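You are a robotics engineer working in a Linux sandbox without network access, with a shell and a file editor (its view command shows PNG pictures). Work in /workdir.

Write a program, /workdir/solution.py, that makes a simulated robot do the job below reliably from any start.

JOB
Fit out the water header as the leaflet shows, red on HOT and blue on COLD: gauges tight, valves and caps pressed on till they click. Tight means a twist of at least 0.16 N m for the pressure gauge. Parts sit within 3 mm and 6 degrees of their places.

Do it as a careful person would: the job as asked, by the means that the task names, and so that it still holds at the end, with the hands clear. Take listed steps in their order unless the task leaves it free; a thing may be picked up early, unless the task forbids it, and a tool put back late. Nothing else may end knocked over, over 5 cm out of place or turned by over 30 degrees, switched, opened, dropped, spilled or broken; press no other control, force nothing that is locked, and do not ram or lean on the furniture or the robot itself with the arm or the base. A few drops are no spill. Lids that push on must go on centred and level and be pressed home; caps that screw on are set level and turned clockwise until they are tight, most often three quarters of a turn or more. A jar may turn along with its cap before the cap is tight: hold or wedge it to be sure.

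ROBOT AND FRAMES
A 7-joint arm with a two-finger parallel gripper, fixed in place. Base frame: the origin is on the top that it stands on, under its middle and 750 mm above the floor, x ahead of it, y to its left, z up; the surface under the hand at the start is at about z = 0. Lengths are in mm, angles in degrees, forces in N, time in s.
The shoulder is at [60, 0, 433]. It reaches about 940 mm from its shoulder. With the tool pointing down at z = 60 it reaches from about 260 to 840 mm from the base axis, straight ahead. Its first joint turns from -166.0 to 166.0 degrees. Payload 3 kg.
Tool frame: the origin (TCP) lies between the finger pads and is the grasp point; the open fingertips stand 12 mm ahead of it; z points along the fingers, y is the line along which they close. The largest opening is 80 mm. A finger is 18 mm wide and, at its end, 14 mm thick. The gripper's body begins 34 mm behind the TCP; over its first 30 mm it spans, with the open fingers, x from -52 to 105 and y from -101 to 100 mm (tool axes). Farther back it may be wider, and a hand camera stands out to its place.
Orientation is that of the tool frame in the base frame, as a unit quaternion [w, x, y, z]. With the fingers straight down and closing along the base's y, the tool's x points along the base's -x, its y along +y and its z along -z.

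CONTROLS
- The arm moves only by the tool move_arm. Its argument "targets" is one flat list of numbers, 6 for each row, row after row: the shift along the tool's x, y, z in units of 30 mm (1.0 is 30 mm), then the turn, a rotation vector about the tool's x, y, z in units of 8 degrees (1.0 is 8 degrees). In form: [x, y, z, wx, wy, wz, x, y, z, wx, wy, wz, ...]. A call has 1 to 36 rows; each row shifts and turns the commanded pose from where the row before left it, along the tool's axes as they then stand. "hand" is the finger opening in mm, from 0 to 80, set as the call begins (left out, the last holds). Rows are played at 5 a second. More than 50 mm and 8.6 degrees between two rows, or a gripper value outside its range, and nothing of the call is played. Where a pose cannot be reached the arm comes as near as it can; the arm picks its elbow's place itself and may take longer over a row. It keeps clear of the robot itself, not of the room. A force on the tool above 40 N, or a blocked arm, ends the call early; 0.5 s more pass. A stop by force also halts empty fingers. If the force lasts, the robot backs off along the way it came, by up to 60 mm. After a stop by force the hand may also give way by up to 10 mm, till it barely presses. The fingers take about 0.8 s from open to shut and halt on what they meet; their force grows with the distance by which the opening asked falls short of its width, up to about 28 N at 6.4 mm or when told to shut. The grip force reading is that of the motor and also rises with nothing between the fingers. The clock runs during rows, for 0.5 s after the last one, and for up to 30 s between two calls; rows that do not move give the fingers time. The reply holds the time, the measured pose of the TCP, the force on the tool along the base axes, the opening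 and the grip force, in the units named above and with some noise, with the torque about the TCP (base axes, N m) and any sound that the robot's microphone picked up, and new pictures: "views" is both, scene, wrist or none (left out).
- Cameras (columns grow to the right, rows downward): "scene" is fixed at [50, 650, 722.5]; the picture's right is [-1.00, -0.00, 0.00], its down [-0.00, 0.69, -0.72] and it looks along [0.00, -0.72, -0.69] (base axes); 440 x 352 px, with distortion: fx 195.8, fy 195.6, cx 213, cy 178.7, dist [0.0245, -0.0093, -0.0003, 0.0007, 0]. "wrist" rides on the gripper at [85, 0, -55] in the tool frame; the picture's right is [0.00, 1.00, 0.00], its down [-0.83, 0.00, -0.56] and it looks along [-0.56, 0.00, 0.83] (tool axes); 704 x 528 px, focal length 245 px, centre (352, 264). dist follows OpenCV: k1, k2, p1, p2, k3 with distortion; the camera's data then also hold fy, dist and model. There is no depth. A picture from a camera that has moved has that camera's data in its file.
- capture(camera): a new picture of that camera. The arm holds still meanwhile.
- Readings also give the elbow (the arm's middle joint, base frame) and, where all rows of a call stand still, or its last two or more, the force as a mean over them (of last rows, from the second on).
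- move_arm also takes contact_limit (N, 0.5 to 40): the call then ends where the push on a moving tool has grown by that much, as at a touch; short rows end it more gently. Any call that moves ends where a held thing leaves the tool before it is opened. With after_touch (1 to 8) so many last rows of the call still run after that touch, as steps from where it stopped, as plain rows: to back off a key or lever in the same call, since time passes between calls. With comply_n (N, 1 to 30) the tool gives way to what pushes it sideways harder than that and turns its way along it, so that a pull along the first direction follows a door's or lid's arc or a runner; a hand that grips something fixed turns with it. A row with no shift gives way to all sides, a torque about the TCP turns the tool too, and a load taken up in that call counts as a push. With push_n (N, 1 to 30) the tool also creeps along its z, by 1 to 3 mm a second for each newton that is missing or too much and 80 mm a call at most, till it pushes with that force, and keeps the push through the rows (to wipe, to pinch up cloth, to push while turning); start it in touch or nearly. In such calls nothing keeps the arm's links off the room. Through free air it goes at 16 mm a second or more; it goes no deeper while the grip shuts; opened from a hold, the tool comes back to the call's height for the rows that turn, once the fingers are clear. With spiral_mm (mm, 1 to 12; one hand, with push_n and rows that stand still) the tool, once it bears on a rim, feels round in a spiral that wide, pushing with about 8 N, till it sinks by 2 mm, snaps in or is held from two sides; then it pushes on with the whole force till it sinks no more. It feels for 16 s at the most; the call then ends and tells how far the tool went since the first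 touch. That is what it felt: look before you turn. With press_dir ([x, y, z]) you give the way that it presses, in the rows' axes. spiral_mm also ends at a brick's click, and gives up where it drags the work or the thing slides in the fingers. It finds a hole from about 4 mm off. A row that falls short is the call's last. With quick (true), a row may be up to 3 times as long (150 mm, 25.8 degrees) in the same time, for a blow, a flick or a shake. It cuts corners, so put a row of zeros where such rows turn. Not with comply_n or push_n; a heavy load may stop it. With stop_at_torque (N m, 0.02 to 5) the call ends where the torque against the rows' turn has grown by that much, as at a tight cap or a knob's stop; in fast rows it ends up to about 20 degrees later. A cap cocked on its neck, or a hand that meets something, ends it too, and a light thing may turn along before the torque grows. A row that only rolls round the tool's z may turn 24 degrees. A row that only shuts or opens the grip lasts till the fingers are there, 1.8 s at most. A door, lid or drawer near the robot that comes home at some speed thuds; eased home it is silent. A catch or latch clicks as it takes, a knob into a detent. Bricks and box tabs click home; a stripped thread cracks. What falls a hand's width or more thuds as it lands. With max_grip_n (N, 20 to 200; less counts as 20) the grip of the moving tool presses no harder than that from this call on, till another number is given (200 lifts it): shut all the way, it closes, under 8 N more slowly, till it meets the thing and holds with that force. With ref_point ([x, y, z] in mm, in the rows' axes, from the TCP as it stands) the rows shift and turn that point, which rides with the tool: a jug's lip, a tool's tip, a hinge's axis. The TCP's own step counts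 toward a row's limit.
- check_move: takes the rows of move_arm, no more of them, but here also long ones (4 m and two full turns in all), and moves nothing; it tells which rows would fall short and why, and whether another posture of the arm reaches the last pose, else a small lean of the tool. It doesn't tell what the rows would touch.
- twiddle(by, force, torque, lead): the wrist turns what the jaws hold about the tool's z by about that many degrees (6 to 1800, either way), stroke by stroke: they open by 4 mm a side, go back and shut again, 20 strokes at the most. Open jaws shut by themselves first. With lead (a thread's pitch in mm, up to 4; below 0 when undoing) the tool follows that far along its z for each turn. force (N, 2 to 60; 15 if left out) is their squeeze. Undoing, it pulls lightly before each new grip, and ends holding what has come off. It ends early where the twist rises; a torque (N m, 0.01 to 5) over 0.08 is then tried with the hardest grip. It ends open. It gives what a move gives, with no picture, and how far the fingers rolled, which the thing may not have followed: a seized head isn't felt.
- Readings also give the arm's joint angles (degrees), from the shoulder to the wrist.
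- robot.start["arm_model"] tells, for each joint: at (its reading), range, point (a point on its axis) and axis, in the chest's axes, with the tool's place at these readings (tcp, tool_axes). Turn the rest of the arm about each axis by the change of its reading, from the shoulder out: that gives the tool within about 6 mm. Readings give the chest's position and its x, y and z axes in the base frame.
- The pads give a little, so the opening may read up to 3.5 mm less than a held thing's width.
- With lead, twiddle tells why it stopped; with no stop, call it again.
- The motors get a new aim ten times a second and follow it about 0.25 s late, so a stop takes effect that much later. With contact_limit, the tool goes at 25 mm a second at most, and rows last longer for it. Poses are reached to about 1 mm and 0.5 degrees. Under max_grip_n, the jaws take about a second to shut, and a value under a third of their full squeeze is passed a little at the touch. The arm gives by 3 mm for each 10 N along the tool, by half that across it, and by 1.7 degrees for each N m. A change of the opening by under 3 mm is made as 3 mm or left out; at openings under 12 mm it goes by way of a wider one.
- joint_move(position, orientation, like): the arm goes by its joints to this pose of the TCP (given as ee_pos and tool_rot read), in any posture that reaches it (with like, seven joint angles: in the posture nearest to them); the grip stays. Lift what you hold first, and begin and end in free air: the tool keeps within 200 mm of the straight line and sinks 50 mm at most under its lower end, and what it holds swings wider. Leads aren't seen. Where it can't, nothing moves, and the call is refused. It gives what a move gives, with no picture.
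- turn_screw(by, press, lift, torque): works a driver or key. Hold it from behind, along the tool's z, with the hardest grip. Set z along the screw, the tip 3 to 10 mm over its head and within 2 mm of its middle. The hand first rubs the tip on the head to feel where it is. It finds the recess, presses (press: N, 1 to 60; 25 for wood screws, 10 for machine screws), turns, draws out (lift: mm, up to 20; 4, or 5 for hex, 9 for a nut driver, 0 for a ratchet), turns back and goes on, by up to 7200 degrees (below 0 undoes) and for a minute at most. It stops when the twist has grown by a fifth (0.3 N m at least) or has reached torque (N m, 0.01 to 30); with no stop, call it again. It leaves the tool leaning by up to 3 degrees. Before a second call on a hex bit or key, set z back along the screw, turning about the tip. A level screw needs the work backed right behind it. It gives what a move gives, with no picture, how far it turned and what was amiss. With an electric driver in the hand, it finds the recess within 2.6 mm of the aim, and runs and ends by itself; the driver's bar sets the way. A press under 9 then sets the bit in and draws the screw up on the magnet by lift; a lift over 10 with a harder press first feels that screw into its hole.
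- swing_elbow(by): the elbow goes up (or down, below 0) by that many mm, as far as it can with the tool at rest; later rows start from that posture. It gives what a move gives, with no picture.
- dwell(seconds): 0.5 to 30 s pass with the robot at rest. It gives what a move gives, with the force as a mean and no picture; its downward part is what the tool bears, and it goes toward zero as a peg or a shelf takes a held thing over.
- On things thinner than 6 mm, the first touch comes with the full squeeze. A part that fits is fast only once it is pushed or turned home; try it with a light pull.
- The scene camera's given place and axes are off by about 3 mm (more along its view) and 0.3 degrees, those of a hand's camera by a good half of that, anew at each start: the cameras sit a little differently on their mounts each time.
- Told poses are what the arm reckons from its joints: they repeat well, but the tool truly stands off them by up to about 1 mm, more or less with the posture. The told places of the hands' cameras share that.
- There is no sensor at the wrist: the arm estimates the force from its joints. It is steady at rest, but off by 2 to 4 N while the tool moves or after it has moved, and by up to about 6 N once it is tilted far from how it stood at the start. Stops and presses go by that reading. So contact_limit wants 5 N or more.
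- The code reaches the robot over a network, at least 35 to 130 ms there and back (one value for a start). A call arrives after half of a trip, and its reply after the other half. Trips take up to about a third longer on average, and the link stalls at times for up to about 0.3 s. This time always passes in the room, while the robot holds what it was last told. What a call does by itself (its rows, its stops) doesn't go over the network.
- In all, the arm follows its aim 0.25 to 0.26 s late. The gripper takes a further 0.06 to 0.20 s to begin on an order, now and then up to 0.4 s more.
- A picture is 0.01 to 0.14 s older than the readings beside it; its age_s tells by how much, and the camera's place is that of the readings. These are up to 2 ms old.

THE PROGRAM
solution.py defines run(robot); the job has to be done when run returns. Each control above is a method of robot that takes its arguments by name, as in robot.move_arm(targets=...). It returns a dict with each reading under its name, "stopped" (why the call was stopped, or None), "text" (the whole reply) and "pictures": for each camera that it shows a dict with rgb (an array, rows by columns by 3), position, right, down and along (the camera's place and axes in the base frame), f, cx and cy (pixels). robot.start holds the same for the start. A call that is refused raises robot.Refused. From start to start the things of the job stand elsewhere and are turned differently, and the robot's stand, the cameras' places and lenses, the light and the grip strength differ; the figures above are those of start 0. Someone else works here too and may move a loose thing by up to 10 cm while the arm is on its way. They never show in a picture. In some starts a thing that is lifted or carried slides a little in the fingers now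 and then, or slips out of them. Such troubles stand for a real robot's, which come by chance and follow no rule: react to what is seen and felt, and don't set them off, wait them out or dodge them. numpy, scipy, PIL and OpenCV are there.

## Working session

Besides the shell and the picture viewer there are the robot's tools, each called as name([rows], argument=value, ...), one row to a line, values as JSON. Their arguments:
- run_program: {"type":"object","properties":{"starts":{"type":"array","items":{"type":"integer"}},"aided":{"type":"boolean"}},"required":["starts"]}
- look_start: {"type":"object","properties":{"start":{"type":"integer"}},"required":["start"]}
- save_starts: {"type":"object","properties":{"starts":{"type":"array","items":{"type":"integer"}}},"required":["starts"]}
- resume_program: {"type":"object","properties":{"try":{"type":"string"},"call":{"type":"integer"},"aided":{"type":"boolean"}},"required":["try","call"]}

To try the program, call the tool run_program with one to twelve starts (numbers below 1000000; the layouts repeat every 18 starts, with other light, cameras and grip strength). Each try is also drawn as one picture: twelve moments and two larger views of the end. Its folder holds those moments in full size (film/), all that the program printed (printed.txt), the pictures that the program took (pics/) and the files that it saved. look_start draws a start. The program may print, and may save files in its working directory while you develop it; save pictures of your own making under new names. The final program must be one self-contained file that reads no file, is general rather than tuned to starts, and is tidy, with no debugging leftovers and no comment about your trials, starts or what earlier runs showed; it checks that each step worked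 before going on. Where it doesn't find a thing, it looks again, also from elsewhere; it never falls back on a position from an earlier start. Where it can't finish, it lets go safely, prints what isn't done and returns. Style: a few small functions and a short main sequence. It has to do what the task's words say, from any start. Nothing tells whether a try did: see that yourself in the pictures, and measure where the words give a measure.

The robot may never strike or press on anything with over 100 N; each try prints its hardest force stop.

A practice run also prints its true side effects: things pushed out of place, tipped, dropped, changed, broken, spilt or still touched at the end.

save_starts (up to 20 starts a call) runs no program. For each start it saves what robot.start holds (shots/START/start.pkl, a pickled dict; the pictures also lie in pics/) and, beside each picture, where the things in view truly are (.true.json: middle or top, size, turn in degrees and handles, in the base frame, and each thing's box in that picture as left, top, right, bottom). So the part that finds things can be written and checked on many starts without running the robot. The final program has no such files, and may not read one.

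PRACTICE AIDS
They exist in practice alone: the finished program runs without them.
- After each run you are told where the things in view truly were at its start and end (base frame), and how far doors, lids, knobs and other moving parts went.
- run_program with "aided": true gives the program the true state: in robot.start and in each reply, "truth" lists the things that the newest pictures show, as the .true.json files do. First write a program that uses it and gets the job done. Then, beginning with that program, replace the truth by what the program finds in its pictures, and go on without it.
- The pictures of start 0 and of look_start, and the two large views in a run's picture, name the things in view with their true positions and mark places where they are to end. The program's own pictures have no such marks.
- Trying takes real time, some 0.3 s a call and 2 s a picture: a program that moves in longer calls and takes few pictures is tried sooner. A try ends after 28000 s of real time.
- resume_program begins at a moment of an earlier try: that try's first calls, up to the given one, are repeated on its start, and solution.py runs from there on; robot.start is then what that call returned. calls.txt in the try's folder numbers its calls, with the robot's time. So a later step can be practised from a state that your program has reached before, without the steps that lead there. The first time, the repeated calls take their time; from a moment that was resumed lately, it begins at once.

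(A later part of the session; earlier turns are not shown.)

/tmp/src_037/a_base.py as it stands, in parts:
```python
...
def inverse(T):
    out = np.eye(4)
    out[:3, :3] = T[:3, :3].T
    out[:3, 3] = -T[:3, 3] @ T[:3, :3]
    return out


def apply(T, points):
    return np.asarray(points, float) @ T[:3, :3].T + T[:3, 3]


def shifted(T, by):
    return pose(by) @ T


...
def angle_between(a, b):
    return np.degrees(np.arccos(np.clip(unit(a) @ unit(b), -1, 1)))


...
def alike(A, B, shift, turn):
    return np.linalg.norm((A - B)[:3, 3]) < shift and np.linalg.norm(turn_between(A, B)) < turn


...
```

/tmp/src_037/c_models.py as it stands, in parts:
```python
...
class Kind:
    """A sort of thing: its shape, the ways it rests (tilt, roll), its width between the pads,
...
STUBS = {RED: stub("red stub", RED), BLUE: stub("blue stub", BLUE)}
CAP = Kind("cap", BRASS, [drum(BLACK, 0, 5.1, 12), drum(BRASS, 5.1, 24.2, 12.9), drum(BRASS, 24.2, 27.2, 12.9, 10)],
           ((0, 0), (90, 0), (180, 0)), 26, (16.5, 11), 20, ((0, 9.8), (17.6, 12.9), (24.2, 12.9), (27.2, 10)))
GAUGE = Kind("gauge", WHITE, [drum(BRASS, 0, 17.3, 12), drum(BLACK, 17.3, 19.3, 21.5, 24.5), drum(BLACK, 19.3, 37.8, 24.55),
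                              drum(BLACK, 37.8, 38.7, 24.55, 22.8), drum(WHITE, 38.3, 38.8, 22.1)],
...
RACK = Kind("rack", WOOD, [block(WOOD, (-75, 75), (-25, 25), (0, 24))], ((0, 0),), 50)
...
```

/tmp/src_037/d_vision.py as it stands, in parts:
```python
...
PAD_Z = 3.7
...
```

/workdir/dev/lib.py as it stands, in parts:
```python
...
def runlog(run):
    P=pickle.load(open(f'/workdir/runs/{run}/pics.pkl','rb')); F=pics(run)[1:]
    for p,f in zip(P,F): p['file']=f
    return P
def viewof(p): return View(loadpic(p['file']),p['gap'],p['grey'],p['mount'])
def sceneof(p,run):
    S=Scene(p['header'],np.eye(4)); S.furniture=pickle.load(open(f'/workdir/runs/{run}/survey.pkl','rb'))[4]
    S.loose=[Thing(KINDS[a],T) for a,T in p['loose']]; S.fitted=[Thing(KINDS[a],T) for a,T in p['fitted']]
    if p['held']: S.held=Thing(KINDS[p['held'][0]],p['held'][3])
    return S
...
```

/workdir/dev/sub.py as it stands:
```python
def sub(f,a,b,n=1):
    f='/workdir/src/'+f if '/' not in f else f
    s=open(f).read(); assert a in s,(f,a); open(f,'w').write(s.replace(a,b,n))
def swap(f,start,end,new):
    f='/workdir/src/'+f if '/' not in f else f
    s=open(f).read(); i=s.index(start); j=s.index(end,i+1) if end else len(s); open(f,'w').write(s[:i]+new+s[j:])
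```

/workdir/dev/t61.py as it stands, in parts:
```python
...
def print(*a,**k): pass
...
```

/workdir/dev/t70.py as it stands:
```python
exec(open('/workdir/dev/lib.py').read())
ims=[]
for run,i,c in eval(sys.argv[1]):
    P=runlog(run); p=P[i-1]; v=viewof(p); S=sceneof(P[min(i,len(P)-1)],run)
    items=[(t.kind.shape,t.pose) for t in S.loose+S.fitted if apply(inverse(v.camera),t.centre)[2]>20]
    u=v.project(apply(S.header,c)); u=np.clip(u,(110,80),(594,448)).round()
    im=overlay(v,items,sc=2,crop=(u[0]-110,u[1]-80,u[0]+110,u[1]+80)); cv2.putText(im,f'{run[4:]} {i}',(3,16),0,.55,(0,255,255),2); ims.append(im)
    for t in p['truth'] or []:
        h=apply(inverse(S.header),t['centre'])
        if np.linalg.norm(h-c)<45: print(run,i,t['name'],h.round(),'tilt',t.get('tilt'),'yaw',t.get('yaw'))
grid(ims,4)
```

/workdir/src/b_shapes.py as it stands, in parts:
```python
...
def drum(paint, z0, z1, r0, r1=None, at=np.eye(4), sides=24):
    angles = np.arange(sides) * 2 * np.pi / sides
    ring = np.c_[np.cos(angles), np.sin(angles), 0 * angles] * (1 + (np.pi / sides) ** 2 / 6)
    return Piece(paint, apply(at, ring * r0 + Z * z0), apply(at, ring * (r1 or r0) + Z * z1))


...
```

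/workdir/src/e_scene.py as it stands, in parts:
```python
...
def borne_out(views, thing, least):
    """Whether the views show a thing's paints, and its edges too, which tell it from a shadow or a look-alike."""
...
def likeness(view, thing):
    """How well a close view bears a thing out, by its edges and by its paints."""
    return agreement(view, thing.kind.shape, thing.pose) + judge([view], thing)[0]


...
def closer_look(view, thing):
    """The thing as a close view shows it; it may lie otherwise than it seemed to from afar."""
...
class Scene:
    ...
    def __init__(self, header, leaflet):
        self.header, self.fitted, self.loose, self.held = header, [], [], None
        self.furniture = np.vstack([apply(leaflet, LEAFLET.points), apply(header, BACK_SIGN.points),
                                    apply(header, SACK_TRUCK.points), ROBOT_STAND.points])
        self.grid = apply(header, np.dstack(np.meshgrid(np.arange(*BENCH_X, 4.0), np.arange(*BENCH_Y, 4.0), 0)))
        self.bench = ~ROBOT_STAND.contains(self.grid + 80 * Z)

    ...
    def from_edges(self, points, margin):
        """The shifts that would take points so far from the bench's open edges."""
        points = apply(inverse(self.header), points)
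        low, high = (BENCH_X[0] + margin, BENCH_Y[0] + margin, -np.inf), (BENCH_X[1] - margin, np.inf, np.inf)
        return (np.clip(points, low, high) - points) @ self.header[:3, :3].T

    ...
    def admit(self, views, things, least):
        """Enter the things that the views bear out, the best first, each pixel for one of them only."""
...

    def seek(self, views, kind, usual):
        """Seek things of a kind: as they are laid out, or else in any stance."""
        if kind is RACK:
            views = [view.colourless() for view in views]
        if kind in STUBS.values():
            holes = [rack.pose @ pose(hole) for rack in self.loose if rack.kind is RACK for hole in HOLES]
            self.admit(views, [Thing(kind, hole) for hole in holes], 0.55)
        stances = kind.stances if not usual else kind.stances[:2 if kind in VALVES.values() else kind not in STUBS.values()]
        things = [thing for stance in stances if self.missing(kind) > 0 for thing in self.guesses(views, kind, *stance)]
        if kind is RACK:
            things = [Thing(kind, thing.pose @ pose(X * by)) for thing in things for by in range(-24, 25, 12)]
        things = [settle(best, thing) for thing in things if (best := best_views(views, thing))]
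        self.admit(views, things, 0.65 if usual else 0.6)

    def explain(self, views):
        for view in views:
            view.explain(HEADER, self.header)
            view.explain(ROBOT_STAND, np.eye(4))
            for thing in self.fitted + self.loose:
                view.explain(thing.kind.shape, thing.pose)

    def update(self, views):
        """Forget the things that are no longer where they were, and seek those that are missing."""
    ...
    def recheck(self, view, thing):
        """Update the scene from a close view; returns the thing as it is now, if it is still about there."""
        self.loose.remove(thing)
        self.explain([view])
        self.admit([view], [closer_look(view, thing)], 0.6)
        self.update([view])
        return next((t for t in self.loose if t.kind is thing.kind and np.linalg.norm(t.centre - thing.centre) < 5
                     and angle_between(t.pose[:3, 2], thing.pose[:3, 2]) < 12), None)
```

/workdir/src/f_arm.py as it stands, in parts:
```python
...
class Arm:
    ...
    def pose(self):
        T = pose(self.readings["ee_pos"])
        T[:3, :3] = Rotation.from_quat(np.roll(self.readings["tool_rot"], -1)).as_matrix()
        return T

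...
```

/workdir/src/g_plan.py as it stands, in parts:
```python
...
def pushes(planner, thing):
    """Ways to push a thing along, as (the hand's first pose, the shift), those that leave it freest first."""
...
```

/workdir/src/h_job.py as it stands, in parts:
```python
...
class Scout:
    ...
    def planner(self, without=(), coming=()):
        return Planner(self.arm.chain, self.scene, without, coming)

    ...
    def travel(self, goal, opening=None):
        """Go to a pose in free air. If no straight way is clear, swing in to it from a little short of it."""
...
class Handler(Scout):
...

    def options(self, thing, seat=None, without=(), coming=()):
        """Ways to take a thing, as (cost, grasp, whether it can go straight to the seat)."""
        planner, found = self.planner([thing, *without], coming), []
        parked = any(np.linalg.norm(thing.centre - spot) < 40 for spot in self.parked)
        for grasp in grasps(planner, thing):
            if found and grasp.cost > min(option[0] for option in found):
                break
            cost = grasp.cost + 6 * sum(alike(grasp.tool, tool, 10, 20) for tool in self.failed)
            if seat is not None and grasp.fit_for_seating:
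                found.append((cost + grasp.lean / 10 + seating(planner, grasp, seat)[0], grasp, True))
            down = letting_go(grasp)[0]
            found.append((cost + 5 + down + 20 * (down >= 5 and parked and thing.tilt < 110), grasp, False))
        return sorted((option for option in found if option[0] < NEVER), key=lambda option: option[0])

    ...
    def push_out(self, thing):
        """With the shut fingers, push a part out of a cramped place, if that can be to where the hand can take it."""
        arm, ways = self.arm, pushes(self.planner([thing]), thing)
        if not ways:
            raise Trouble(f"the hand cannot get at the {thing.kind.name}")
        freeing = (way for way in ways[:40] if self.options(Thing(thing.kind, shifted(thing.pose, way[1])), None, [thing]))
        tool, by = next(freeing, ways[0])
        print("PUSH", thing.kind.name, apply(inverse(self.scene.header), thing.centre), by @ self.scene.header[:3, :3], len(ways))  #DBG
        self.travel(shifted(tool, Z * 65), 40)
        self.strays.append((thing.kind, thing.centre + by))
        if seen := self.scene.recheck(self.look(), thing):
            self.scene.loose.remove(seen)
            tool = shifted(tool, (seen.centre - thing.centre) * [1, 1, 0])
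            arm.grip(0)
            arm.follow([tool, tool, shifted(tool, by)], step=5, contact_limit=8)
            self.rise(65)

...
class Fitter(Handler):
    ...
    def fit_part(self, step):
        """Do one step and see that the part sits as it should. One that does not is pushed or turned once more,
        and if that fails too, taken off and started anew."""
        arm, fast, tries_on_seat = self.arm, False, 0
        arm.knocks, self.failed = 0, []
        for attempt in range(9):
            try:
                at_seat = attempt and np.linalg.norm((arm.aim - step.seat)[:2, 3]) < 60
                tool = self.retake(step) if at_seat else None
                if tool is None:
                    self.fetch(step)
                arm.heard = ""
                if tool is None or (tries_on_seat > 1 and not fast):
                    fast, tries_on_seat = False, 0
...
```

run_program(starts=[2004,2006,2010,2013])

```text
start 2004: the program ran to its end; ended at 2060 s after 1188 calls; force stops 0; side effects: none; picture: runs/039_start2004/film.png
truly, at the start (base frame, mm): red pipe stub middle [272.0, 343.0, 45.0], turned -45.0 degrees; red pipe stub middle [237.0, 378.0, 45.0], turned -45.0 degrees; red pipe stub middle [201.0, 414.0, 45.0], turned -45.0 degrees; blue pipe stub middle [653.0, -15.0, 45.0], turned -54.0 degrees; blue pipe stub middle [682.0, -55.0, 45.0], turned -54.0 degrees; blue pipe stub middle [711.0, -96.0, 45.0], turned -54.0 degrees; red valve middle [297.0, 436.0, 11.0], turned 105.0 degrees; test cap middle [288.0, 164.0, 14.0], turned 165.0 degrees; red valve middle [334.0, 86.0, 11.0], turned 110.0 degrees; test cap middle [223.0, 57.0, 14.0], turned -43.0 degrees; red valve middle [170.0, 293.0, 11.0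], turned -24.0 degrees; test cap middle [42.0, 334.0, 14.0], turned -28.0 degrees; blue valve middle [362.0, -24.0, 11.0], turned -86.0 degrees; test cap middle [484.0, -1.0, 14.0], turned 152.0 degrees; blue valve middle [521.0, -80.0, 11.0], turned -71.0 degrees; test cap middle [489.0, -167.0, 14.0], turned 168.0 degrees
truly, at the end (base frame, mm): red pipe stub middle [446.0, 235.0, 134.0], turned -60.0 degrees; red pipe stub middle [501.0, 182.0, 134.0], turned -114.0 degrees; red pipe stub middle [393.0, 288.0, 134.0], turned 138.0 degrees; blue pipe stub middle [440.0, 123.0, 134.0], turned -169.0 degrees; blue pipe stub middle [334.0, 229.0, 134.0], turned -155.0 degrees; blue pipe stub middle [387.0, 175.0, 134.0], turned -147.0 degrees; red valve middle [496.0, 178.0, 85.0], turned -45.0 degrees; test cap middle [440.0, 123.0, 170.0], turned -171.0 degrees; red valve middle [443.0, 231.0, 85.0], turned -44.0 degrees; test cap middle [387.0, 175.0, 170.0], turned -7.0 degrees; red valve middle [390.0, 284.0, 85.0], turned -44.0 degrees; test cap middle [501.0, 182.0, 170.0], turned -23.0 degrees; blue valve middle [436.0, 118.0, 85.0], turned -46.0 degrees; test cap middle [334.0, 229.0, 170.0], turned 135.0 degrees; blue valve middle [383.0, 171.0, 85.0], turned -46.0 degrees; test cap middle [393.0, 288.0, 170.0], turned 146.0 degrees
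CHAOS drop gauge [-355.    -65.04   75.88]
The gauge on COLD: the part slipped out of the fingers.
PUSH gauge [-374.36  -45.04   20.63] [ -8.62 -28.74   0.  ] 221
CHAOS drop red valve [ 335.02 -345.15   88.96]
The red valve on HOT outlet 2: the part slipped out of the fingers.
MOVED red valve [ 421.76 -208.03   13.92]
MOVED red valve [ 421.81 -210.42   13.97]
MOVED red valve [ 409.96 -275.85   28.5 ]
CHAOS drop blue valve [ 461.74 -162.82   58.01]
The blue valve on COLD outlet 1: the part slipped out of the fingers.
MOVED blue valve [ 580.19 -275.28   28.5 ]
CHAOS drop red stub [-249.98   -4.97  121.88]
The red stub on HOT outlet 2: the part slipped out of the fingers.
PUSH red stub [-250.83   25.22   31.89] [-139.98    2.07    0.  ] 228
MOVED red stub [261.38 470.08   7.84]
CHAOS drop blue stub [322.41  10.88 121.93]
The blue stub on COLD outlet 1: the part slipped out of the fingers.
PUSH blue stub [ 303.74 -187.26    7.85] [38.92 45.66  0.  ] 124
CHAOS drop cap [ 455.   -355.     95.96]
The cap on HOT outlet 1: the part slipped out of the fingers.
MOVED cap [ 468.04 -276.7    13.6 ]
PUSH cap [ 374.86 -302.64   12.68] [ 21.68 -20.74   0.  ] 312
MOVED cap [ 469.03 -297.5    13.6 ]
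CHAOS drop cap [ 374.14 -323.23   98.59]
The cap on COLD outlet 1: the part slipped out of the fingers.
MOVED cap [ 421.44 -201.26   13.6 ]
PUSH cap [ 287.43 -283.48   12.88] [ 28.21 -10.21   0.  ] 312
MOVED cap [ 426.34 -218.26   13.6 ]
All parts are fitted.
calls 1188 t 2060.3 cpu 262

start 2006: the program ran to its end; ended at 3159 s after 2111 calls; force stops 0; side effects: none; picture: runs/039_start2006/film.png
truly, at the start (base frame, mm): red pipe stub middle [315.0, 212.0, 45.0], turned -96.0 degrees; red pipe stub middle [320.0, 262.0, 45.0], turned -96.0 degrees; red pipe stub middle [326.0, 311.0, 45.0], turned -96.0 degrees; blue pipe stub middle [468.0, -200.0, 45.0], turned -105.0 degrees; blue pipe stub middle [456.0, -248.0, 45.0], turned -105.0 degrees; blue pipe stub middle [443.0, -297.0, 45.0], turned -105.0 degrees; red valve middle [413.0, 383.0, 11.0], turned -19.0 degrees; test cap middle [254.0, 142.0, 14.0], turned -136.0 degrees; red valve middle [425.0, 526.0, 11.0], turned -24.0 degrees; test cap middle [335.0, 85.0, 14.0], turned 178.0 degrees; red valve middle [504.0, 276.0, 11.0], turned -92.0 degrees; test cap middle [334.0, 152.0, 14.0], turned 152.0 degrees; blue valve middle [208.0, -444.0, 11.0], turned -148.0 degrees; test cap middle [256.0, -70.0, 14.0], turned -176.0 degrees; blue valve middle [129.0, -193.0, 11.0], turned -70.0 degrees; test cap middle [201.0, 51.0, 14.0], turned -108.0 degrees
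truly, at the end (base frame, mm): red pipe stub middle [482.0, 25.0, 134.0], turned 70.0 degrees; red pipe stub middle [484.0, 99.0, 134.0], turned 163.0 degrees; red pipe stub middle [482.0, 174.0, 134.0], turned 89.0 degrees; blue pipe stub middle [400.0, 25.0, 134.0], turned -45.0 degrees; blue pipe stub middle [399.0, 174.0, 134.0], turned 180.0 degrees; blue pipe stub middle [398.0, 99.0, 134.0], turned 164.0 degrees; red valve middle [476.0, 175.0, 85.0], turned -91.0 degrees; test cap middle [400.0, 174.0, 170.0], turned -110.0 degrees; red valve middle [477.0, 100.0, 85.0], turned -89.0 degrees; test cap middle [482.0, 174.0, 170.0], turned 155.0 degrees; red valve middle [476.0, 25.0, 85.0], turned -89.0 degrees; test cap middle [399.0, 99.0, 170.0], turned 162.0 degrees; blue valve middle [392.0, 100.0, 85.0], turned -91.0 degrees; test cap middle [484.0, 99.0, 170.0], turned -160.0 degrees; blue valve middle [393.0, 25.0, 85.0], turned -89.0 degrees; blue valve middle [393.0, 175.0, 85.0], turned -89.0 degrees
CHAOS drop red stub [-112.41 -123.92  140.34]
Making room: the part slipped out of the fingers.
CHAOS drop cap [  48.21 -235.96   92.9 ]
Making room: the part slipped out of the fingers.
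CHAOS drop red valve [-364.59 -164.52  103.3 ]
The red valve on HOT outlet 1: the part slipped out of the fingers.
MOVED red valve [275.34 464.64  28.5 ]
CHAOS drop blue valve [ 455.   -239.81   51.19]
The blue valve on COLD outlet 2: the part slipped out of the fingers.
MOVED blue valve [ 276.14 -356.12   13.69]
MOVED blue valve [ 273.95 -355.4    28.5 ]
PUSH red stub [-225.11 -231.85    7.85] [29.44  5.79  0.  ] 249
CHAOS drop blue stub [299.68  28.67 125.42]
The blue stub on COLD outlet 1: the part slipped out of the fingers.
CHAOS drop cap [ 455.95 -164.95   61.78]
The cap on HOT outlet 3: the part slipped out of the fingers.
MOVED cap [ 267.27 -386.1    13.6 ]
PUSH cap [ 483.2  -170.67   12.76] [ 28.03 -10.69   0.  ] 301
MOVED cap [ 260.35 -403.5    13.6 ]
PUSH cap [ 501.96 -177.82   12.8 ] [ 28.04 -10.65   0.  ] 289
MOVED cap [ 253.46 -422.04   13.6 ]
MOVED cap [-21.64 647.89  13.17]
PUSH cap [ -52.01 -106.35   13.55] [ 54.78 -43.58   0.  ] 59
MOVED cap [235.11 652.3   13.01]
MOVED cap [167.29 653.67  13.61]
MOVED cap [167.67 653.5   13.61]
MOVED cap [167.41 653.18  13.61]
MOVED cap [167.26 653.46  13.61]
MOVED cap [235.   653.18  13.61]
MOVED cap [267.29 653.42  13.  ]
MOVED cap [267.6  653.26  12.99]
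MOVED cap [253.53 656.61  13.61]
MOVED cap [235.01 653.12  13.61]
MOVED cap [167.76 654.07  13.61]
MOVED cap [170.54 656.29  13.02]
MOVED cap [166.94 653.25  13.61]
MOVED cap [169.76 656.16  13.02]
MOVED cap [167.47 653.21  13.61]
MOVED cap [167.46 653.82  13.61]
MOVED cap [167.03 653.82  13.61]
Stopped: no cap could be brought upright into the hand.
Not done: cap on COLD outlet 3
calls 2111 t 3158.9 cpu 335

start 2010: the program ran to its end; ended at 2179 s after 1264 calls; force stops 0; side effects: none; picture: runs/039_start2010/film.png
truly, at the start (base frame, mm): red pipe stub middle [435.0, 100.0, 45.0], turned -90.0 degrees; red pipe stub middle [435.0, 150.0, 45.0], turned -90.0 degrees; red pipe stub middle [435.0, 200.0, 45.0], turned -90.0 degrees; blue pipe stub middle [421.0, -411.0, 45.0], turned -92.0 degrees; blue pipe stub middle [420.0, -461.0, 45.0], turned -92.0 degrees; blue pipe stub middle [419.0, -511.0, 45.0], turned -92.0 degrees; red valve middle [285.0, -162.0, 11.0], turned -121.0 degrees; test cap middle [204.0, 113.0, 14.0], turned 132.0 degrees; red valve middle [272.0, -65.0, 11.0], turned -70.0 degrees; test cap middle [402.0, 330.0, 14.0], turned -29.0 degrees; red valve middle [522.0, 178.0, 11.0], turned -178.0 degrees; test cap middle [434.0, 409.0, 14.0], turned 125.0 degrees; blue valve middle [90.0, -385.0, 11.0], turned 86.0 degrees; test cap middle [189.0, -67.0, 14.0], turned 89.0 degrees; blue valve middle [496.0, -408.0, 11.0], turned 150.0 degrees; test cap middle [319.0, -316.0, 14.0], turned 109.0 degrees
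truly, at the end (base frame, mm): red pipe stub middle [482.0, -99.0, 134.0], turned -150.0 degrees; red pipe stub middle [482.0, -24.0, 134.0], turned -137.0 degrees; red pipe stub middle [482.0, -175.0, 134.0], turned -179.0 degrees; blue pipe stub middle [398.0, -175.0, 134.0], turned -20.0 degrees; blue pipe stub middle [399.0, -100.0, 134.0], turned -153.0 degrees; blue pipe stub middle [399.0, -24.0, 134.0], turned 1.0 degrees; red valve middle [476.0, -25.0, 85.0], turned -89.0 degrees; test cap middle [400.0, -24.0, 170.0], turned 137.0 degrees; red valve middle [476.0, -100.0, 85.0], turned -89.0 degrees; test cap middle [482.0, -24.0, 170.0], turned -94.0 degrees; red valve middle [476.0, -175.0, 85.0], turned -89.0 degrees; test cap middle [399.0, -100.0, 170.0], turned 115.0 degrees; blue valve middle [393.0, -25.0, 85.0], turned -89.0 degrees; test cap middle [398.0, -175.0, 170.0], turned 98.0 degrees; blue valve middle [392.0, -175.0, 85.0], turned -89.0 degrees; test cap middle [482.0, -175.0, 170.0], turned 123.0 degrees
CHAOS drop gauge [ 354.77 -183.82   76.35]
The gauge on COLD: the part slipped out of the fingers.
PUSH gauge [ 340.22 -223.9    20.63] [  6.83 -29.21   0.  ] 295
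CHAOS drop red valve [-276.87   86.09   75.51]
The red valve on HOT outlet 3: the part slipped out of the fingers.
CHAOS drop blue valve [ 355.71 -223.67  124.96]
The blue valve on COLD outlet 1: the part slipped out of the fingers.
CHAOS drop red stub [-299.44   -5.44  143.92]
The red stub on HOT outlet 2: the part slipped out of the fingers.
PUSH red stub [-299.63  -56.04    7.93] [ 98.28 -49.41   0.  ] 130
CHAOS drop blue stub [311.97 -17.92 110.93]
The blue stub on COLD outlet 1: the part slipped out of the fingers.
PUSH blue stub [327.2  -12.81  31.9 ] [19.7  87.82  0.  ] 140
MOVED blue stub [ 420.12 -460.16   45.03]
MOVED blue stub [ 421.1 -461.2   64. ]
MOVED blue stub [ 421.26 -461.2    64.  ]
The blue stub on COLD outlet 2: the fingers did not get hold of the blue stub.
MOVED blue stub [ 419.19 -465.14   64.  ]
MOVED blue stub [ 420.12 -460.16   45.03]
MOVED blue stub [ 419.38 -438.68   31.87]
CHAOS drop cap [-355.     -6.74   86.55]
The cap on HOT outlet 2: the part slipped out of the fingers.
CHAOS drop cap [-354.48   -7.56   78.36]
The cap on HOT outlet 3: the part slipped out of the fingers.
PUSH cap [-408.64    1.33   13.6 ] [10.8  27.99  0.  ] 252
PUSH cap [-401.24   20.05   13.6 ] [-29.76  -3.76   0.  ] 237
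MOVED cap [ 254.37 -435.     12.94]
MOVED cap [ 195.24 -515.04   13.6 ]
All parts are fitted.
calls 1264 t 2178.6 cpu 242

start 2013: the program ran to its end; ended at 2083 s after 1245 calls; force stops 0; side effects: none; picture: runs/039_start2013/film.png
truly, at the start (base frame, mm): red pipe stub middle [429.0, 41.0, 45.0], turned -93.0 degrees; red pipe stub middle [431.0, 91.0, 45.0], turned -93.0 degrees; red pipe stub middle [433.0, 140.0, 45.0], turned -93.0 degrees; blue pipe stub middle [440.0, -425.0, 45.0], turned -89.0 degrees; blue pipe stub middle [441.0, -475.0, 45.0], turned -89.0 degrees; blue pipe stub middle [442.0, -525.0, 45.0], turned -89.0 degrees; red valve middle [512.0, 36.0, 11.0], turned 44.0 degrees; test cap middle [321.0, -230.0, 14.0], turned -120.0 degrees; red valve middle [219.0, -111.0, 11.0], turned -166.0 degrees; test cap middle [286.0, 52.0, 14.0], turned 28.0 degrees; red valve middle [332.0, -70.0, 14.0], turned -21.0 degrees; test cap middle [355.0, 170.0, 14.0], turned 165.0 degrees; blue valve middle [480.0, -600.0, 11.0], turned -179.0 degrees; test cap middle [337.0, -472.0, 14.0], turned -86.0 degrees; blue valve middle [234.0, -303.0, 11.0], turned 67.0 degrees; test cap middle [395.0, -663.0, 14.0], turned -6.0 degrees
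truly, at the end (base frame, mm): red pipe stub middle [483.0, -152.0, 134.0], turned 135.0 degrees; red pipe stub middle [482.0, -76.0, 134.0], turned 134.0 degrees; red pipe stub middle [482.0, -226.0, 134.0], turned 103.0 degrees; blue pipe stub middle [400.0, -226.0, 134.0], turned -138.0 degrees; blue pipe stub middle [398.0, -76.0, 134.0], turned -179.0 degrees; blue pipe stub middle [399.0, -152.0, 134.0], turned 180.0 degrees; red valve middle [476.0, -151.0, 85.0], turned -90.0 degrees; test cap middle [399.0, -152.0, 170.0], turned -127.0 degrees; red valve middle [476.0, -75.0, 85.0], turned -89.0 degrees; test cap middle [163.0, 40.0, 13.0], turned 98.0 degrees; red valve middle [476.0, -225.0, 85.0], turned -91.0 degrees; test cap middle [482.0, -226.0, 170.0], turned -4.0 degrees; blue valve middle [392.0, -150.0, 85.0], turned -90.0 degrees; test cap middle [483.0, -153.0, 170.0], turned -103.0 degrees; blue valve middle [392.0, -76.0, 85.0], turned -87.0 degrees; test cap middle [399.0, -76.0, 170.0], turned -111.0 degrees
CHAOS drop red valve [ -15.07 -209.     69.52]
The red valve on HOT outlet 1: the part slipped out of the fingers.
MOVED red valve [  75.18 -364.75   13.74]
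MOVED blue valve [ 255.03 -585.84   28.5 ]
CHAOS drop blue valve [ 430.73 -188.89  126.36]
The blue valve on COLD outlet 1: the part slipped out of the fingers.
MOVED blue valve [ 255.25 -585.69   13.69]
MOVED blue valve [ 253.78 -586.93   13.69]
CHAOS drop red stub [-290.57   -7.32  124.75]
The red stub on HOT outlet 1: the part slipped out of the fingers.
PUSH red stub [-312.31   82.03    7.84] [29.77 -3.71  0.  ] 183
CHAOS drop blue stub [275.16   0.71 145.67]
The blue stub on COLD outlet 1: the part slipped out of the fingers.
The blue stub on COLD outlet 1: the hand cannot get at the blue stub.
MOVED blue stub [ 500.57 -409.85    7.86]
MOVED blue stub [ 499.85 -412.25   14.33]
The cap on HOT outlet 2: the fingers did not get hold of the cap.
CHAOS drop cap [-202.63 -152.07   69.99]
The cap on COLD outlet 2: the part slipped out of the fingers.
PUSH cap [-196.57 -207.99   13.6 ] [29.89 -2.58  0.  ] 217
VIA -121.4583083480401
VIA -121.4583083480401
MOVED cap [232.38  46.11  13.6 ]
VIA -121.4583083480401
MOVED cap [232.1   45.71  13.6 ]
VIA -121.4583083480401
MOVED cap [232.17  45.7   13.6 ]
VIA -121.4583083480401
MOVED cap [232.27  45.71  13.6 ]
VIA -121.4583083480401
MOVED cap [232.32  45.8   13.6 ]
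VIA -121.4583083480401
CHAOS drop cap [-196.24 -206.83   90.99]
The cap on COLD outlet 3: the part slipped out of the fingers.
PUSH cap [-191.64 -276.05   12.95] [-142.46   46.95    0.  ] 48
The cap on COLD outlet 3: a move fell short.
PUSH cap [-191.64 -276.05   12.95] [-142.46   46.95    0.  ] 48
The cap on COLD outlet 3: a move fell short.
PUSH cap [-191.64 -276.05   12.95] [-142.46   46.95    0.  ] 48
The cap on COLD outlet 3: a move fell short.
PUSH cap [-191.64 -276.05   12.95] [-142.46   46.95    0.  ] 48
The cap on COLD outlet 3: a move fell short.
PUSH cap [-191.64 -276.05   12.95] [-142.46   46.95    0.  ] 48
The cap on COLD outlet 3: a move fell short.
PUSH cap [-191.64 -276.05   12.95] [-142.46   46.95    0.  ] 48
The cap on COLD outlet 3: a move fell short.
PUSH cap [-191.64 -276.05   12.95] [-142.46   46.95    0.  ] 48
The cap on COLD outlet 3: a move fell short.
PUSH cap [-191.64 -276.05   12.95] [-142.46   46.95    0.  ] 48
The cap on COLD outlet 3: a move fell short.
Stopped: cap on COLD outlet 3 could not be fitted.
Not done: cap on COLD outlet 3
calls 1245 t 2083.0 cpu 254
```

```bash
cd /workdir && grep -A400 'PUSH cap \[-196' runs/039_start2013/log.txt | grep -v '^ #.*\(joint_move\|move_arm\)' | cut -c1-120 | head -32; grep -B6 -m1 'fell short' runs/039_start2013/log.txt | cut -c1-250; grep -B3 'MOVED cap \[\(-21\|235\|167.29\|267.29\)' runs/039_start2006/log.txt | grep 'picture\|closer' | paste - - ; grep -v '^ ' runs/039_start2006/log.txt | grep 'cap' | head -24 | cut -c1-110
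```

```text
PUSH cap [-196.57 -207.99   13.6 ] [29.89 -2.58  0.  ] 217
 #975 picture 129
   closer 0.66 0.83
 #980 picture 130
 #982 picture 131
VIA -121.4583083480401
 #995 picture 132
 #998 picture 133
 #1001 picture 134
 #1003 picture 135
VIA -121.4583083480401
 #1007 picture 136
take cap on COLD outlet 2 [  80.18 -119.02   13.54] 0 [ 16. 200. -45.   0.   0.  18.   0.] 8.1 False
 #1013 picture 137
   closer 1.77 1.77
 #1023 picture 138
   held cap [-0.96  0.12  0.47] [ 0.01 -1.71 -0.19] 1.74 1.74
take cap on COLD outlet 2 [ 295.16 -205.09   13.6 ] 0 [16. 60.  0.  0.  0. 18.  0.] 0.9 True
 #1032 picture 139
   closer 1.51 1.51
 #1042 picture 140
   held cap [-0.83  0.13 -0.04] [ 0.06 -0.29  0.06] 1.42 1.42
   site [ 0.05 -0.05  0.08]
   foot 157.37415984811864 mouth 174.5 seat 155.5
   pressed 155.67693572753947 snap 13.8
 #1050 picture 141
   on seat 0.91 0.51 0.68
   seen cap on COLD outlet 2 [ 0.43 -0.23  0.53] [-0.22  0.67 -1.01]
take cap on COLD outlet 3 [-196.63 -207.95   13.6 ] 180 [ 16.  20. -45.   0.   0.  18.   0.] 16.4 False
 #1055 picture 142
   closer 0.8 0.84
MOVED cap [232.38  46.11  13.6 ]
 #1194 joint_move {} t 1952.9 p [-227.3  -90.2  355.7] F [-0.3, -3.0, -1.3] gap 79.7 j [ 13 -34   1 161   3  62  12]  
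 #1195 move_arm {'hand': 40.0} t 1954.2 p [-227.4  -90.1  355.6] F [-0.3, -3.0, -1.2] gap 39.7 j [ 13 -34   1 161   3  62  12]  
 #1196 joint_move {} t 1956.5 p [-202.8 -150.9  348.2] F [-0.9, -1.6, -1.8] gap 39.7 j [ 12 -38   0 164   1  75 -53]  
 #1197 joint_move {} t 1958.8 p [-179.6 -213.6  347.9] F [-1.0, 0.3, -1.5] gap 39.7 j [  11  -43   -1  168   -1   88 -117]  
 #1198 joint_move {} t 1961.1 p [-158.2 -274.3  356.1] F [-1.9, -1.6, -1.4] gap 39.7 j [   9  -47    0  171   -2  101 -183]  
 #1199 move_arm {} t 1964.0 p [-158.6 -273.7  235.9] F [-5.0, -1.1, -0.4] gap 39.7 j [  66  -59  -81  174  -47   94 -141]  {'out of reach, approached as far as the arm can': "row 3 (row 3: the arm would meet the robot's body; short by 5.0 mm and 0.0 
The cap on COLD outlet 3: a move fell short.
 #1119 picture 169	   closer 0.04 0.42
 #1196 picture 183	   closer 0.05 0.1
 #1281 picture 200	   closer 0.04 0.2
 #1513 picture 261	   closer 0.03 0.07
 #1554 picture 272	   closer 0.06 0.09
 #1784 picture 331	   closer -0.01 0.73
clear cap [  15.35 -105.29   13.61] (16.5, 176.022031294356, 15, 0, 0, 18, 0)
clear cap [  48.95 -238.94   13.76] (16.5, 11.85451783253904, -45, 0, 0, 18, 0)
CHAOS drop cap [  48.21 -235.96   92.9 ]
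take cap on HOT outlet 1 [-345.71 -305.65   13.6 ] 0 [16. 30.  0.  0.  0. 18.  0.] 0.0 True
take cap on HOT outlet 2 [ 169.89 -184.02   13.64] 0 [ 16. 342. -30.   0.   0.  18.   0.] 9.0 True
take cap on HOT outlet 3 [ 173.79 -233.69   13.64] 0 [ 16. 340. -45.   0.   0.  18.   0.] 9.0 False
take cap on HOT outlet 3 [ 455.37 -165.07   13.6 ] 0 [16. 59.  0.  0.  0. 18.  0.] 0.0 True
CHAOS drop cap [ 455.95 -164.95   61.78]
The cap on HOT outlet 3: the part slipped out of the fingers.
take cap on HOT outlet 3 [ 485.48 -172.75   13.6 ] 0 [ 16. -11.   0.   0.   0.  18.   0.] 0.0 True
MOVED cap [ 267.27 -386.1    13.6 ]
PUSH cap [ 483.2  -170.67   12.76] [ 28.03 -10.69   0.  ] 301
take cap on HOT outlet 3 [ 502.88 -179.66   13.6 ] 0 [ 16. 328.   0.   0.   0.  18.   0.] 0.0 True
MOVED cap [ 260.35 -403.5    13.6 ]
PUSH cap [ 501.96 -177.82   12.8 ] [ 28.04 -10.65   0.  ] 289
take cap on HOT outlet 3 [ 521.43 -186.54   13.6 ] 0 [ 16. 349.   0.   0.   0.  18.   0.] 0.0 True
MOVED cap [ 253.46 -422.04   13.6 ]
take cap on HOT outlet 3 [ 520.01 -184.01   12.79] 90 [16. 70. 30.  0.  0. 18.  0.] 9.0 False
take cap on HOT outlet 3 [ 455.1  -165.52   13.6 ] 0 [  16. -117.    0.    0.    0.   18.    0.] 0.0 True
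take cap on COLD outlet 1 [-548.32 -462.35   13.17] 90 [ 16. 122.  30.   0.   0.  18.   0.] 8.6 False
MOVED cap [-21.64 647.89  13.17]
take cap on COLD outlet 1 [ -42.16 -186.28   13.64] 0 [ 16. 333. -15.   0.   0.  18.   0.] 9.2 True
PUSH cap [ -52.01 -106.35   13.55] [ 54.78 -43.58   0.  ] 59
take cap on COLD outlet 2 [-552.9  -205.6    13.01] 90 [ 16. 142.  30.   0.   0.  18.   0.] 8.6 False
```

```bash
cd /workdir && python3 dev/t70.py "[('039_start2006',168,(-548,-462,13)),('039_start2006',182,(-553,-205,13)),('039_start2006',183,(-553,-205,13)),('039_start2006',199,(-553,-273,13)),('039_start2013',129,(-196,-208,13)),('039_start2013',131,(-196,-208,13)),('039_start2013',142,(-196,-208,13)),('039_start2013',145,(-196,-208,13))]"
```

```text
(no output)
```

View /workdir/view/a.png

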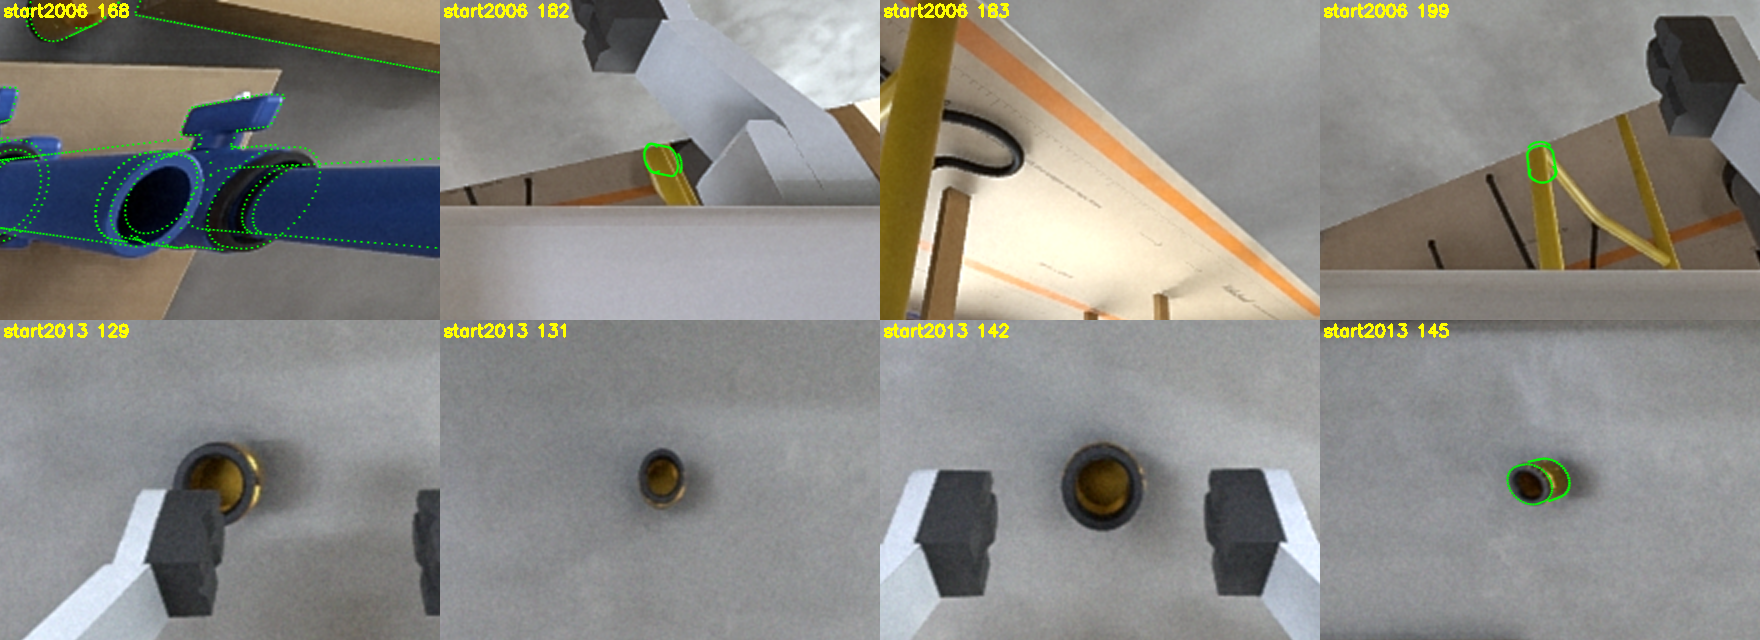

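```bash
cd /workdir && cat > /tmp/e10.py <<'E'
exec(open('/workdir/dev/sub.py').read())
swap('c_models.py','CAP = Kind(','GAUGE = Kind(','''CAP = Kind("cap", BRASS, [drum(BRASS, -0.05, 0.5, 9.7), drum(BLACK, 0, 5.1, 12), drum(BRASS, 5.1, 24.2, 12.9),
                          drum(BRASS, 24.2, 27.2, 12.9, 10)],
           ((0, 0), (90, 0), (180, 0)), 26, (16.5, 11), 20, ((17.6, 12.9), (24.2, 12.9), (27.2, 10)))
''')
sub('e_scene.py','''        self.header, self.fitted, self.loose, self.held = header, [], [], None
''','''        self.header, self.fitted, self.loose, self.held, self.refuted = header, [], [], None, []
''')
sub('e_scene.py','''        self.admit(views, things, 0.65 if usual else 0.6)
''','''        self.admit(views, filter(self.credible, things), 0.65 if usual else 0.6)
''')
sub('e_scene.py','''    def seek(self, views, kind, usual):''','''    def credible(self, thing):
        """Whether a thing is on the bench, and not where close looks have found nothing time and again."""
        refuted = sum(np.linalg.norm(thing.centre - place) < 20 for place in self.refuted)
        return refuted < 3 and not self.from_edges(thing.centre, 3).any()

    def seek(self, views, kind, usual):''')
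sub('e_scene.py','''        self.update([view])
        return next((t for t in self.loose if t.kind is thing.kind and np.linalg.norm(t.centre - thing.centre) < 5
                     and angle_between(t.pose[:3, 2], thing.pose[:3, 2]) < 12), None)
''','''        self.update([view])
        near = [t for t in self.loose if t.kind is thing.kind and np.linalg.norm(t.centre - thing.centre) < 20]
        self.refuted += [] if near else [thing.centre]
        return next((t for t in near if np.linalg.norm(t.centre - thing.centre) < 5
                     and angle_between(t.pose[:3, 2], thing.pose[:3, 2]) < 12), None)
''')
sub('h_job.py','''        arm.knocks, self.failed = 0, []
''','''        arm.knocks, self.failed, self.scene.refuted = 0, [], []
''')
sub('h_job.py','''        arm, ways = self.arm, pushes(self.planner([thing]), thing)
''','''        arm, ways = self.arm, [way for way in pushes(self.planner([thing]), thing) if not self.failures(way[0])]
''')
sub('h_job.py','''        self.travel(shifted(tool, Z * 65), 40)
''','''        self.failed.append(tool)
        self.travel(shifted(tool, Z * 65), 60)
''')
sub('h_job.py','''6 * sum(alike(grasp.tool, tool, 10, 20) for tool in self.failed)''','''6 * self.failures(grasp.tool)''')
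sub('h_job.py','''    def options(self, thing''','''    def failures(self, tool):
        """How often the hand has been sent to about this pose in vain."""
        return sum(alike(tool, other, 10, 20) for other in self.failed)

    def options(self, thing''')
E
python3 /tmp/e10.py; cat > dev/t90.py <<'E'
exec(open('/workdir/dev/lib.py').read())
import io,contextlib
for run in sys.argv[1:]:
  P=runlog(run); L=open(f'/workdir/runs/{run}/log.txt').read().splitlines()
  for n,l in enumerate(L):
    if not l.startswith('   closer'): continue
    i=int(L[n-1].split()[-1])-1; p=P[i]
    v=viewof(p); S=sceneof(p,run); c=apply(v.tool,Z*PAD_Z)-Z*65
    t=min((t for t in S.loose if t.kind is not RACK),key=lambda t:np.linalg.norm(t.centre-c))
    if t.kind is not CAP or apply(inverse(S.header),t.centre)[0]<-540: continue
    S.loose.remove(t); S.explain([v])
    with contextlib.redirect_stdout(io.StringIO()): t2=closer_look(v,t)
    print(i+1,round(t.tilt),round(t2.tilt),l.split()[-1],round(likeness(v,t2),2),borne_out([v],t2,0.6),end=' | ')
  print()
E
export OMP_NUM_THREADS=1; (python3 dev/t90.py 039_start2013 039_start2004 037_start1002 > /tmp/a1.txt 2>&1 & python3 dev/t90.py 039_start2006 039_start2010 037_start1001 > /tmp/a2.txt 2>&1; wait); cat /tmp/a1.txt /tmp/a2.txt
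```

```text
108 0 0 1.53 1.53 True | 111 0 0 1.49 1.49 True | 112 0 0 1.51 1.51 True | 115 0 0 1.51 1.51 True | 118 0 0 1.35 1.33 True | 121 0 0 1.45 1.45 True | 129 180 180 0.83 0.9 False | 137 0 0 1.77 1.77 True | 139 0 0 1.51 1.51 True | 142 180 180 0.84 0.95 False | 146 180 180 0.91 1.09 False | 150 180 180 0.84 0.93 False | 154 180 180 0.84 0.95 False | 158 180 180 0.85 1.08 False | 162 180 180 1.58 1.29 True | 
13 0 0 1.61 1.61 True | 105 0 0 1.65 1.44 True | 120 0 0 1.56 1.56 True | 122 0 0 1.51 1.51 True | 125 0 89 1.55 1.55 True | 126 89 90 1.46 1.17 True | 128 0 91 1.57 1.4 True | 129 0 0 1.52 1.51 True | 132 0 0 1.6 1.6 True | 135 92 91 1.52 1.52 True | 137 0 0 1.55 1.55 True | 139 0 90 1.63 1.63 True | 140 90 90 1.49 1.16 True | 142 0 89 1.63 1.63 True | 143 89 89 1.43 1.43 True | 145 0 0 1.53 1.53 True | 148 0 0 1.83 1.83 True | 150 0 0 1.57 1.57 True | 153 0 0 1.6 1.6 True | 
83 0 0 1.68 1.68 True | 87 0 0 1.46 1.44 True | 92 0 0 1.84 1.84 True | 96 0 90 1.59 1.36 True | 97 90 90 1.48 1.27 True | 99 90 90 1.63 1.57 True | 101 0 0 1.48 1.48 True | 102 0 0 1.52 1.52 True | 104 0 0 1.49 1.49 True | 106 0 0 1.5 1.5 True | 108 0 0 1.5 1.5 True | 110 0 0 1.52 1.52 True | 112 0 0 1.51 1.5 True | 114 0 0 1.48 1.47 True | 116 0 0 1.49 1.48 True | 118 0 0 1.48 1.48 True | 120 0 0 1.49 1.49 True | 122 0 0 1.52 1.51 True | 124 0 0 1.5 1.51 True | 126 0 0 1.5 1.47 True | 128 0 0 1.5 1.5 True | 130 0 0 1.5 1.5 True | 132 0 0 1.5 1.5 True | 134 0 0 1.53 1.52 True | 136 0 0 1.51 1.51 True | 138 0 0 1.49 1.49 True | 140 0 0 1.52 1.52 True | 142 0 0 1.5 1.49 True | 144 0 0 1.49 1.49 True | 146 0 0 1.51 1.51 True | 148 0 0 1.52 1.48 True | 150 0 0 1.5 1.49 True | 152 0 0 1.49 1.49 True | 154 0 0 1.52 1.52 True | 156 0 0 1.51 1.51 True | 158 0 0 1.51 1.49 True | 160 0 0 1.48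 1.48 True | 162 0 0 1.49 1.48 True | 164 0 0 1.49 1.47 True | 166 0 0 1.51 1.51 True | 168 0 0 1.51 1.49 True | 170 0 0 1.51 1.5 True | 172 0 0 1.49 1.49 True | 174 0 0 1.51 1.5 True | 176 0 0 1.52 1.52 True | 178 0 0 1.5 1.51 True | 180 0 0 1.51 1.51 True | 182 0 0 1.5 1.51 True | 184 0 0 1.52 1.52 True | 186 0 0 1.5 1.5 True | 188 0 0 1.53 1.53 True | 190 0 0 1.53 1.54 True | 192 0 0 1.52 1.51 True | 194 0 0 1.51 1.52 True | 196 0 0 1.51 1.5 True | 198 0 0 1.5 1.49 True | 200 0 0 1.49 1.49 True | 202 0 0 1.52 1.52 True | 204 0 0 1.52 1.52 True | 206 0 0 1.51 1.51 True | 208 0 0 1.52 1.52 True | 210 0 0 1.53 1.52 True | 212 0 0 1.5 1.5 True | 214 0 0 1.55 1.55 True | 216 0 0 1.53 1.53 True | 218 0 0 1.52 1.52 True | 220 0 0 1.51 1.51 True | 222 0 0 1.51 1.5 True | 224 0 0 1.53 1.53 True | 226 0 0 1.5 1.5 True | 228 0 0 1.5 1.49 True | 230 0 0 1.55 1.54 True | 232 0 0 1.52 1.51 True | 234 0 0 1.53 1.53 True | 236 0 0 1.53 1.53 True | 238 0 0 1.51 1.49 True | 240 0 0 1.51 1.51 True | 242 0 0 1.52 1.52 True | 244 0 0 1.52 1.52 True | 246 0 0 1.49 1.51 True | 248 0 0 1.5 1.5 True | 250 0 0 1.54 1.54 True | 252 0 0 1.53 1.54 True | 254 0 0 1.5 1.51 True | 256 0 0 1.51 1.51 True | 258 0 0 1.52 1.52 True | 260 0 0 1.49 1.47 True | 262 0 0 1.52 1.52 True | 264 0 0 1.51 1.51 True | 266 0 0 1.5 1.47 True | 268 0 0 1.53 1.51 True | 270 0 0 1.53 1.53 True | 272 0 0 1.52 1.52 True | 274 0 0 1.52 1.52 True | 276 0 0 1.5 1.51 True | 278 0 0 1.5 1.49 True | 
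15 0 0 1.57 1.57 True | 17 0 0 1.76 1.76 True | 104 0 0 1.57 1.57 True | 107 0 0 1.6 1.6 True | 110 0 0 1.79 1.79 True | 112 0 0 1.58 1.58 True | 121 0 91 1.72 1.72 True | 130 91 91 1.47 1.12 True | 139 0 90 1.71 1.66 True | 146 89 89 1.47 1.14 True | 155 0 90 1.74 1.74 True | 164 90 90 1.59 1.59 True | 166 0 0 1.68 1.67 True | 174 0 0 1.39 1.37 True | 177 0 0 1.65 1.64 True | 188 0 0 1.62 1.62 True | 
138 0 0 1.58 1.58 True | 141 0 0 1.57 1.57 True | 143 0 0 1.62 1.62 True | 146 0 0 1.55 1.55 True | 150 180 180 1.47 1.1 True | 157 0 0 1.59 1.58 True | 160 180 180 1.49 1.13 True | 164 0 0 1.72 1.72 True | 166 0 0 1.59 1.59 True | 169 180 180 1.61 1.27 True | 171 90 90 1.58 1.56 True | 172 90 90 1.58 1.46 True | 174 0 0 1.59 1.59 True | 175 0 0 1.54 1.55 True | 178 0 0 1.71 1.71 True | 180 0 0 1.51 1.51 True | 
13 0 0 1.69 1.69 True | 14 0 0 1.74 1.74 True | 88 0 0 1.67 1.66 True | 91 0 0 1.5 1.46 True | 93 0 0 1.63 1.63 True | 95 0 90 1.42 0.97 False | 96 89 90 1.47 0.95 False | 98 90 90 1.75 1.69 True | 
```

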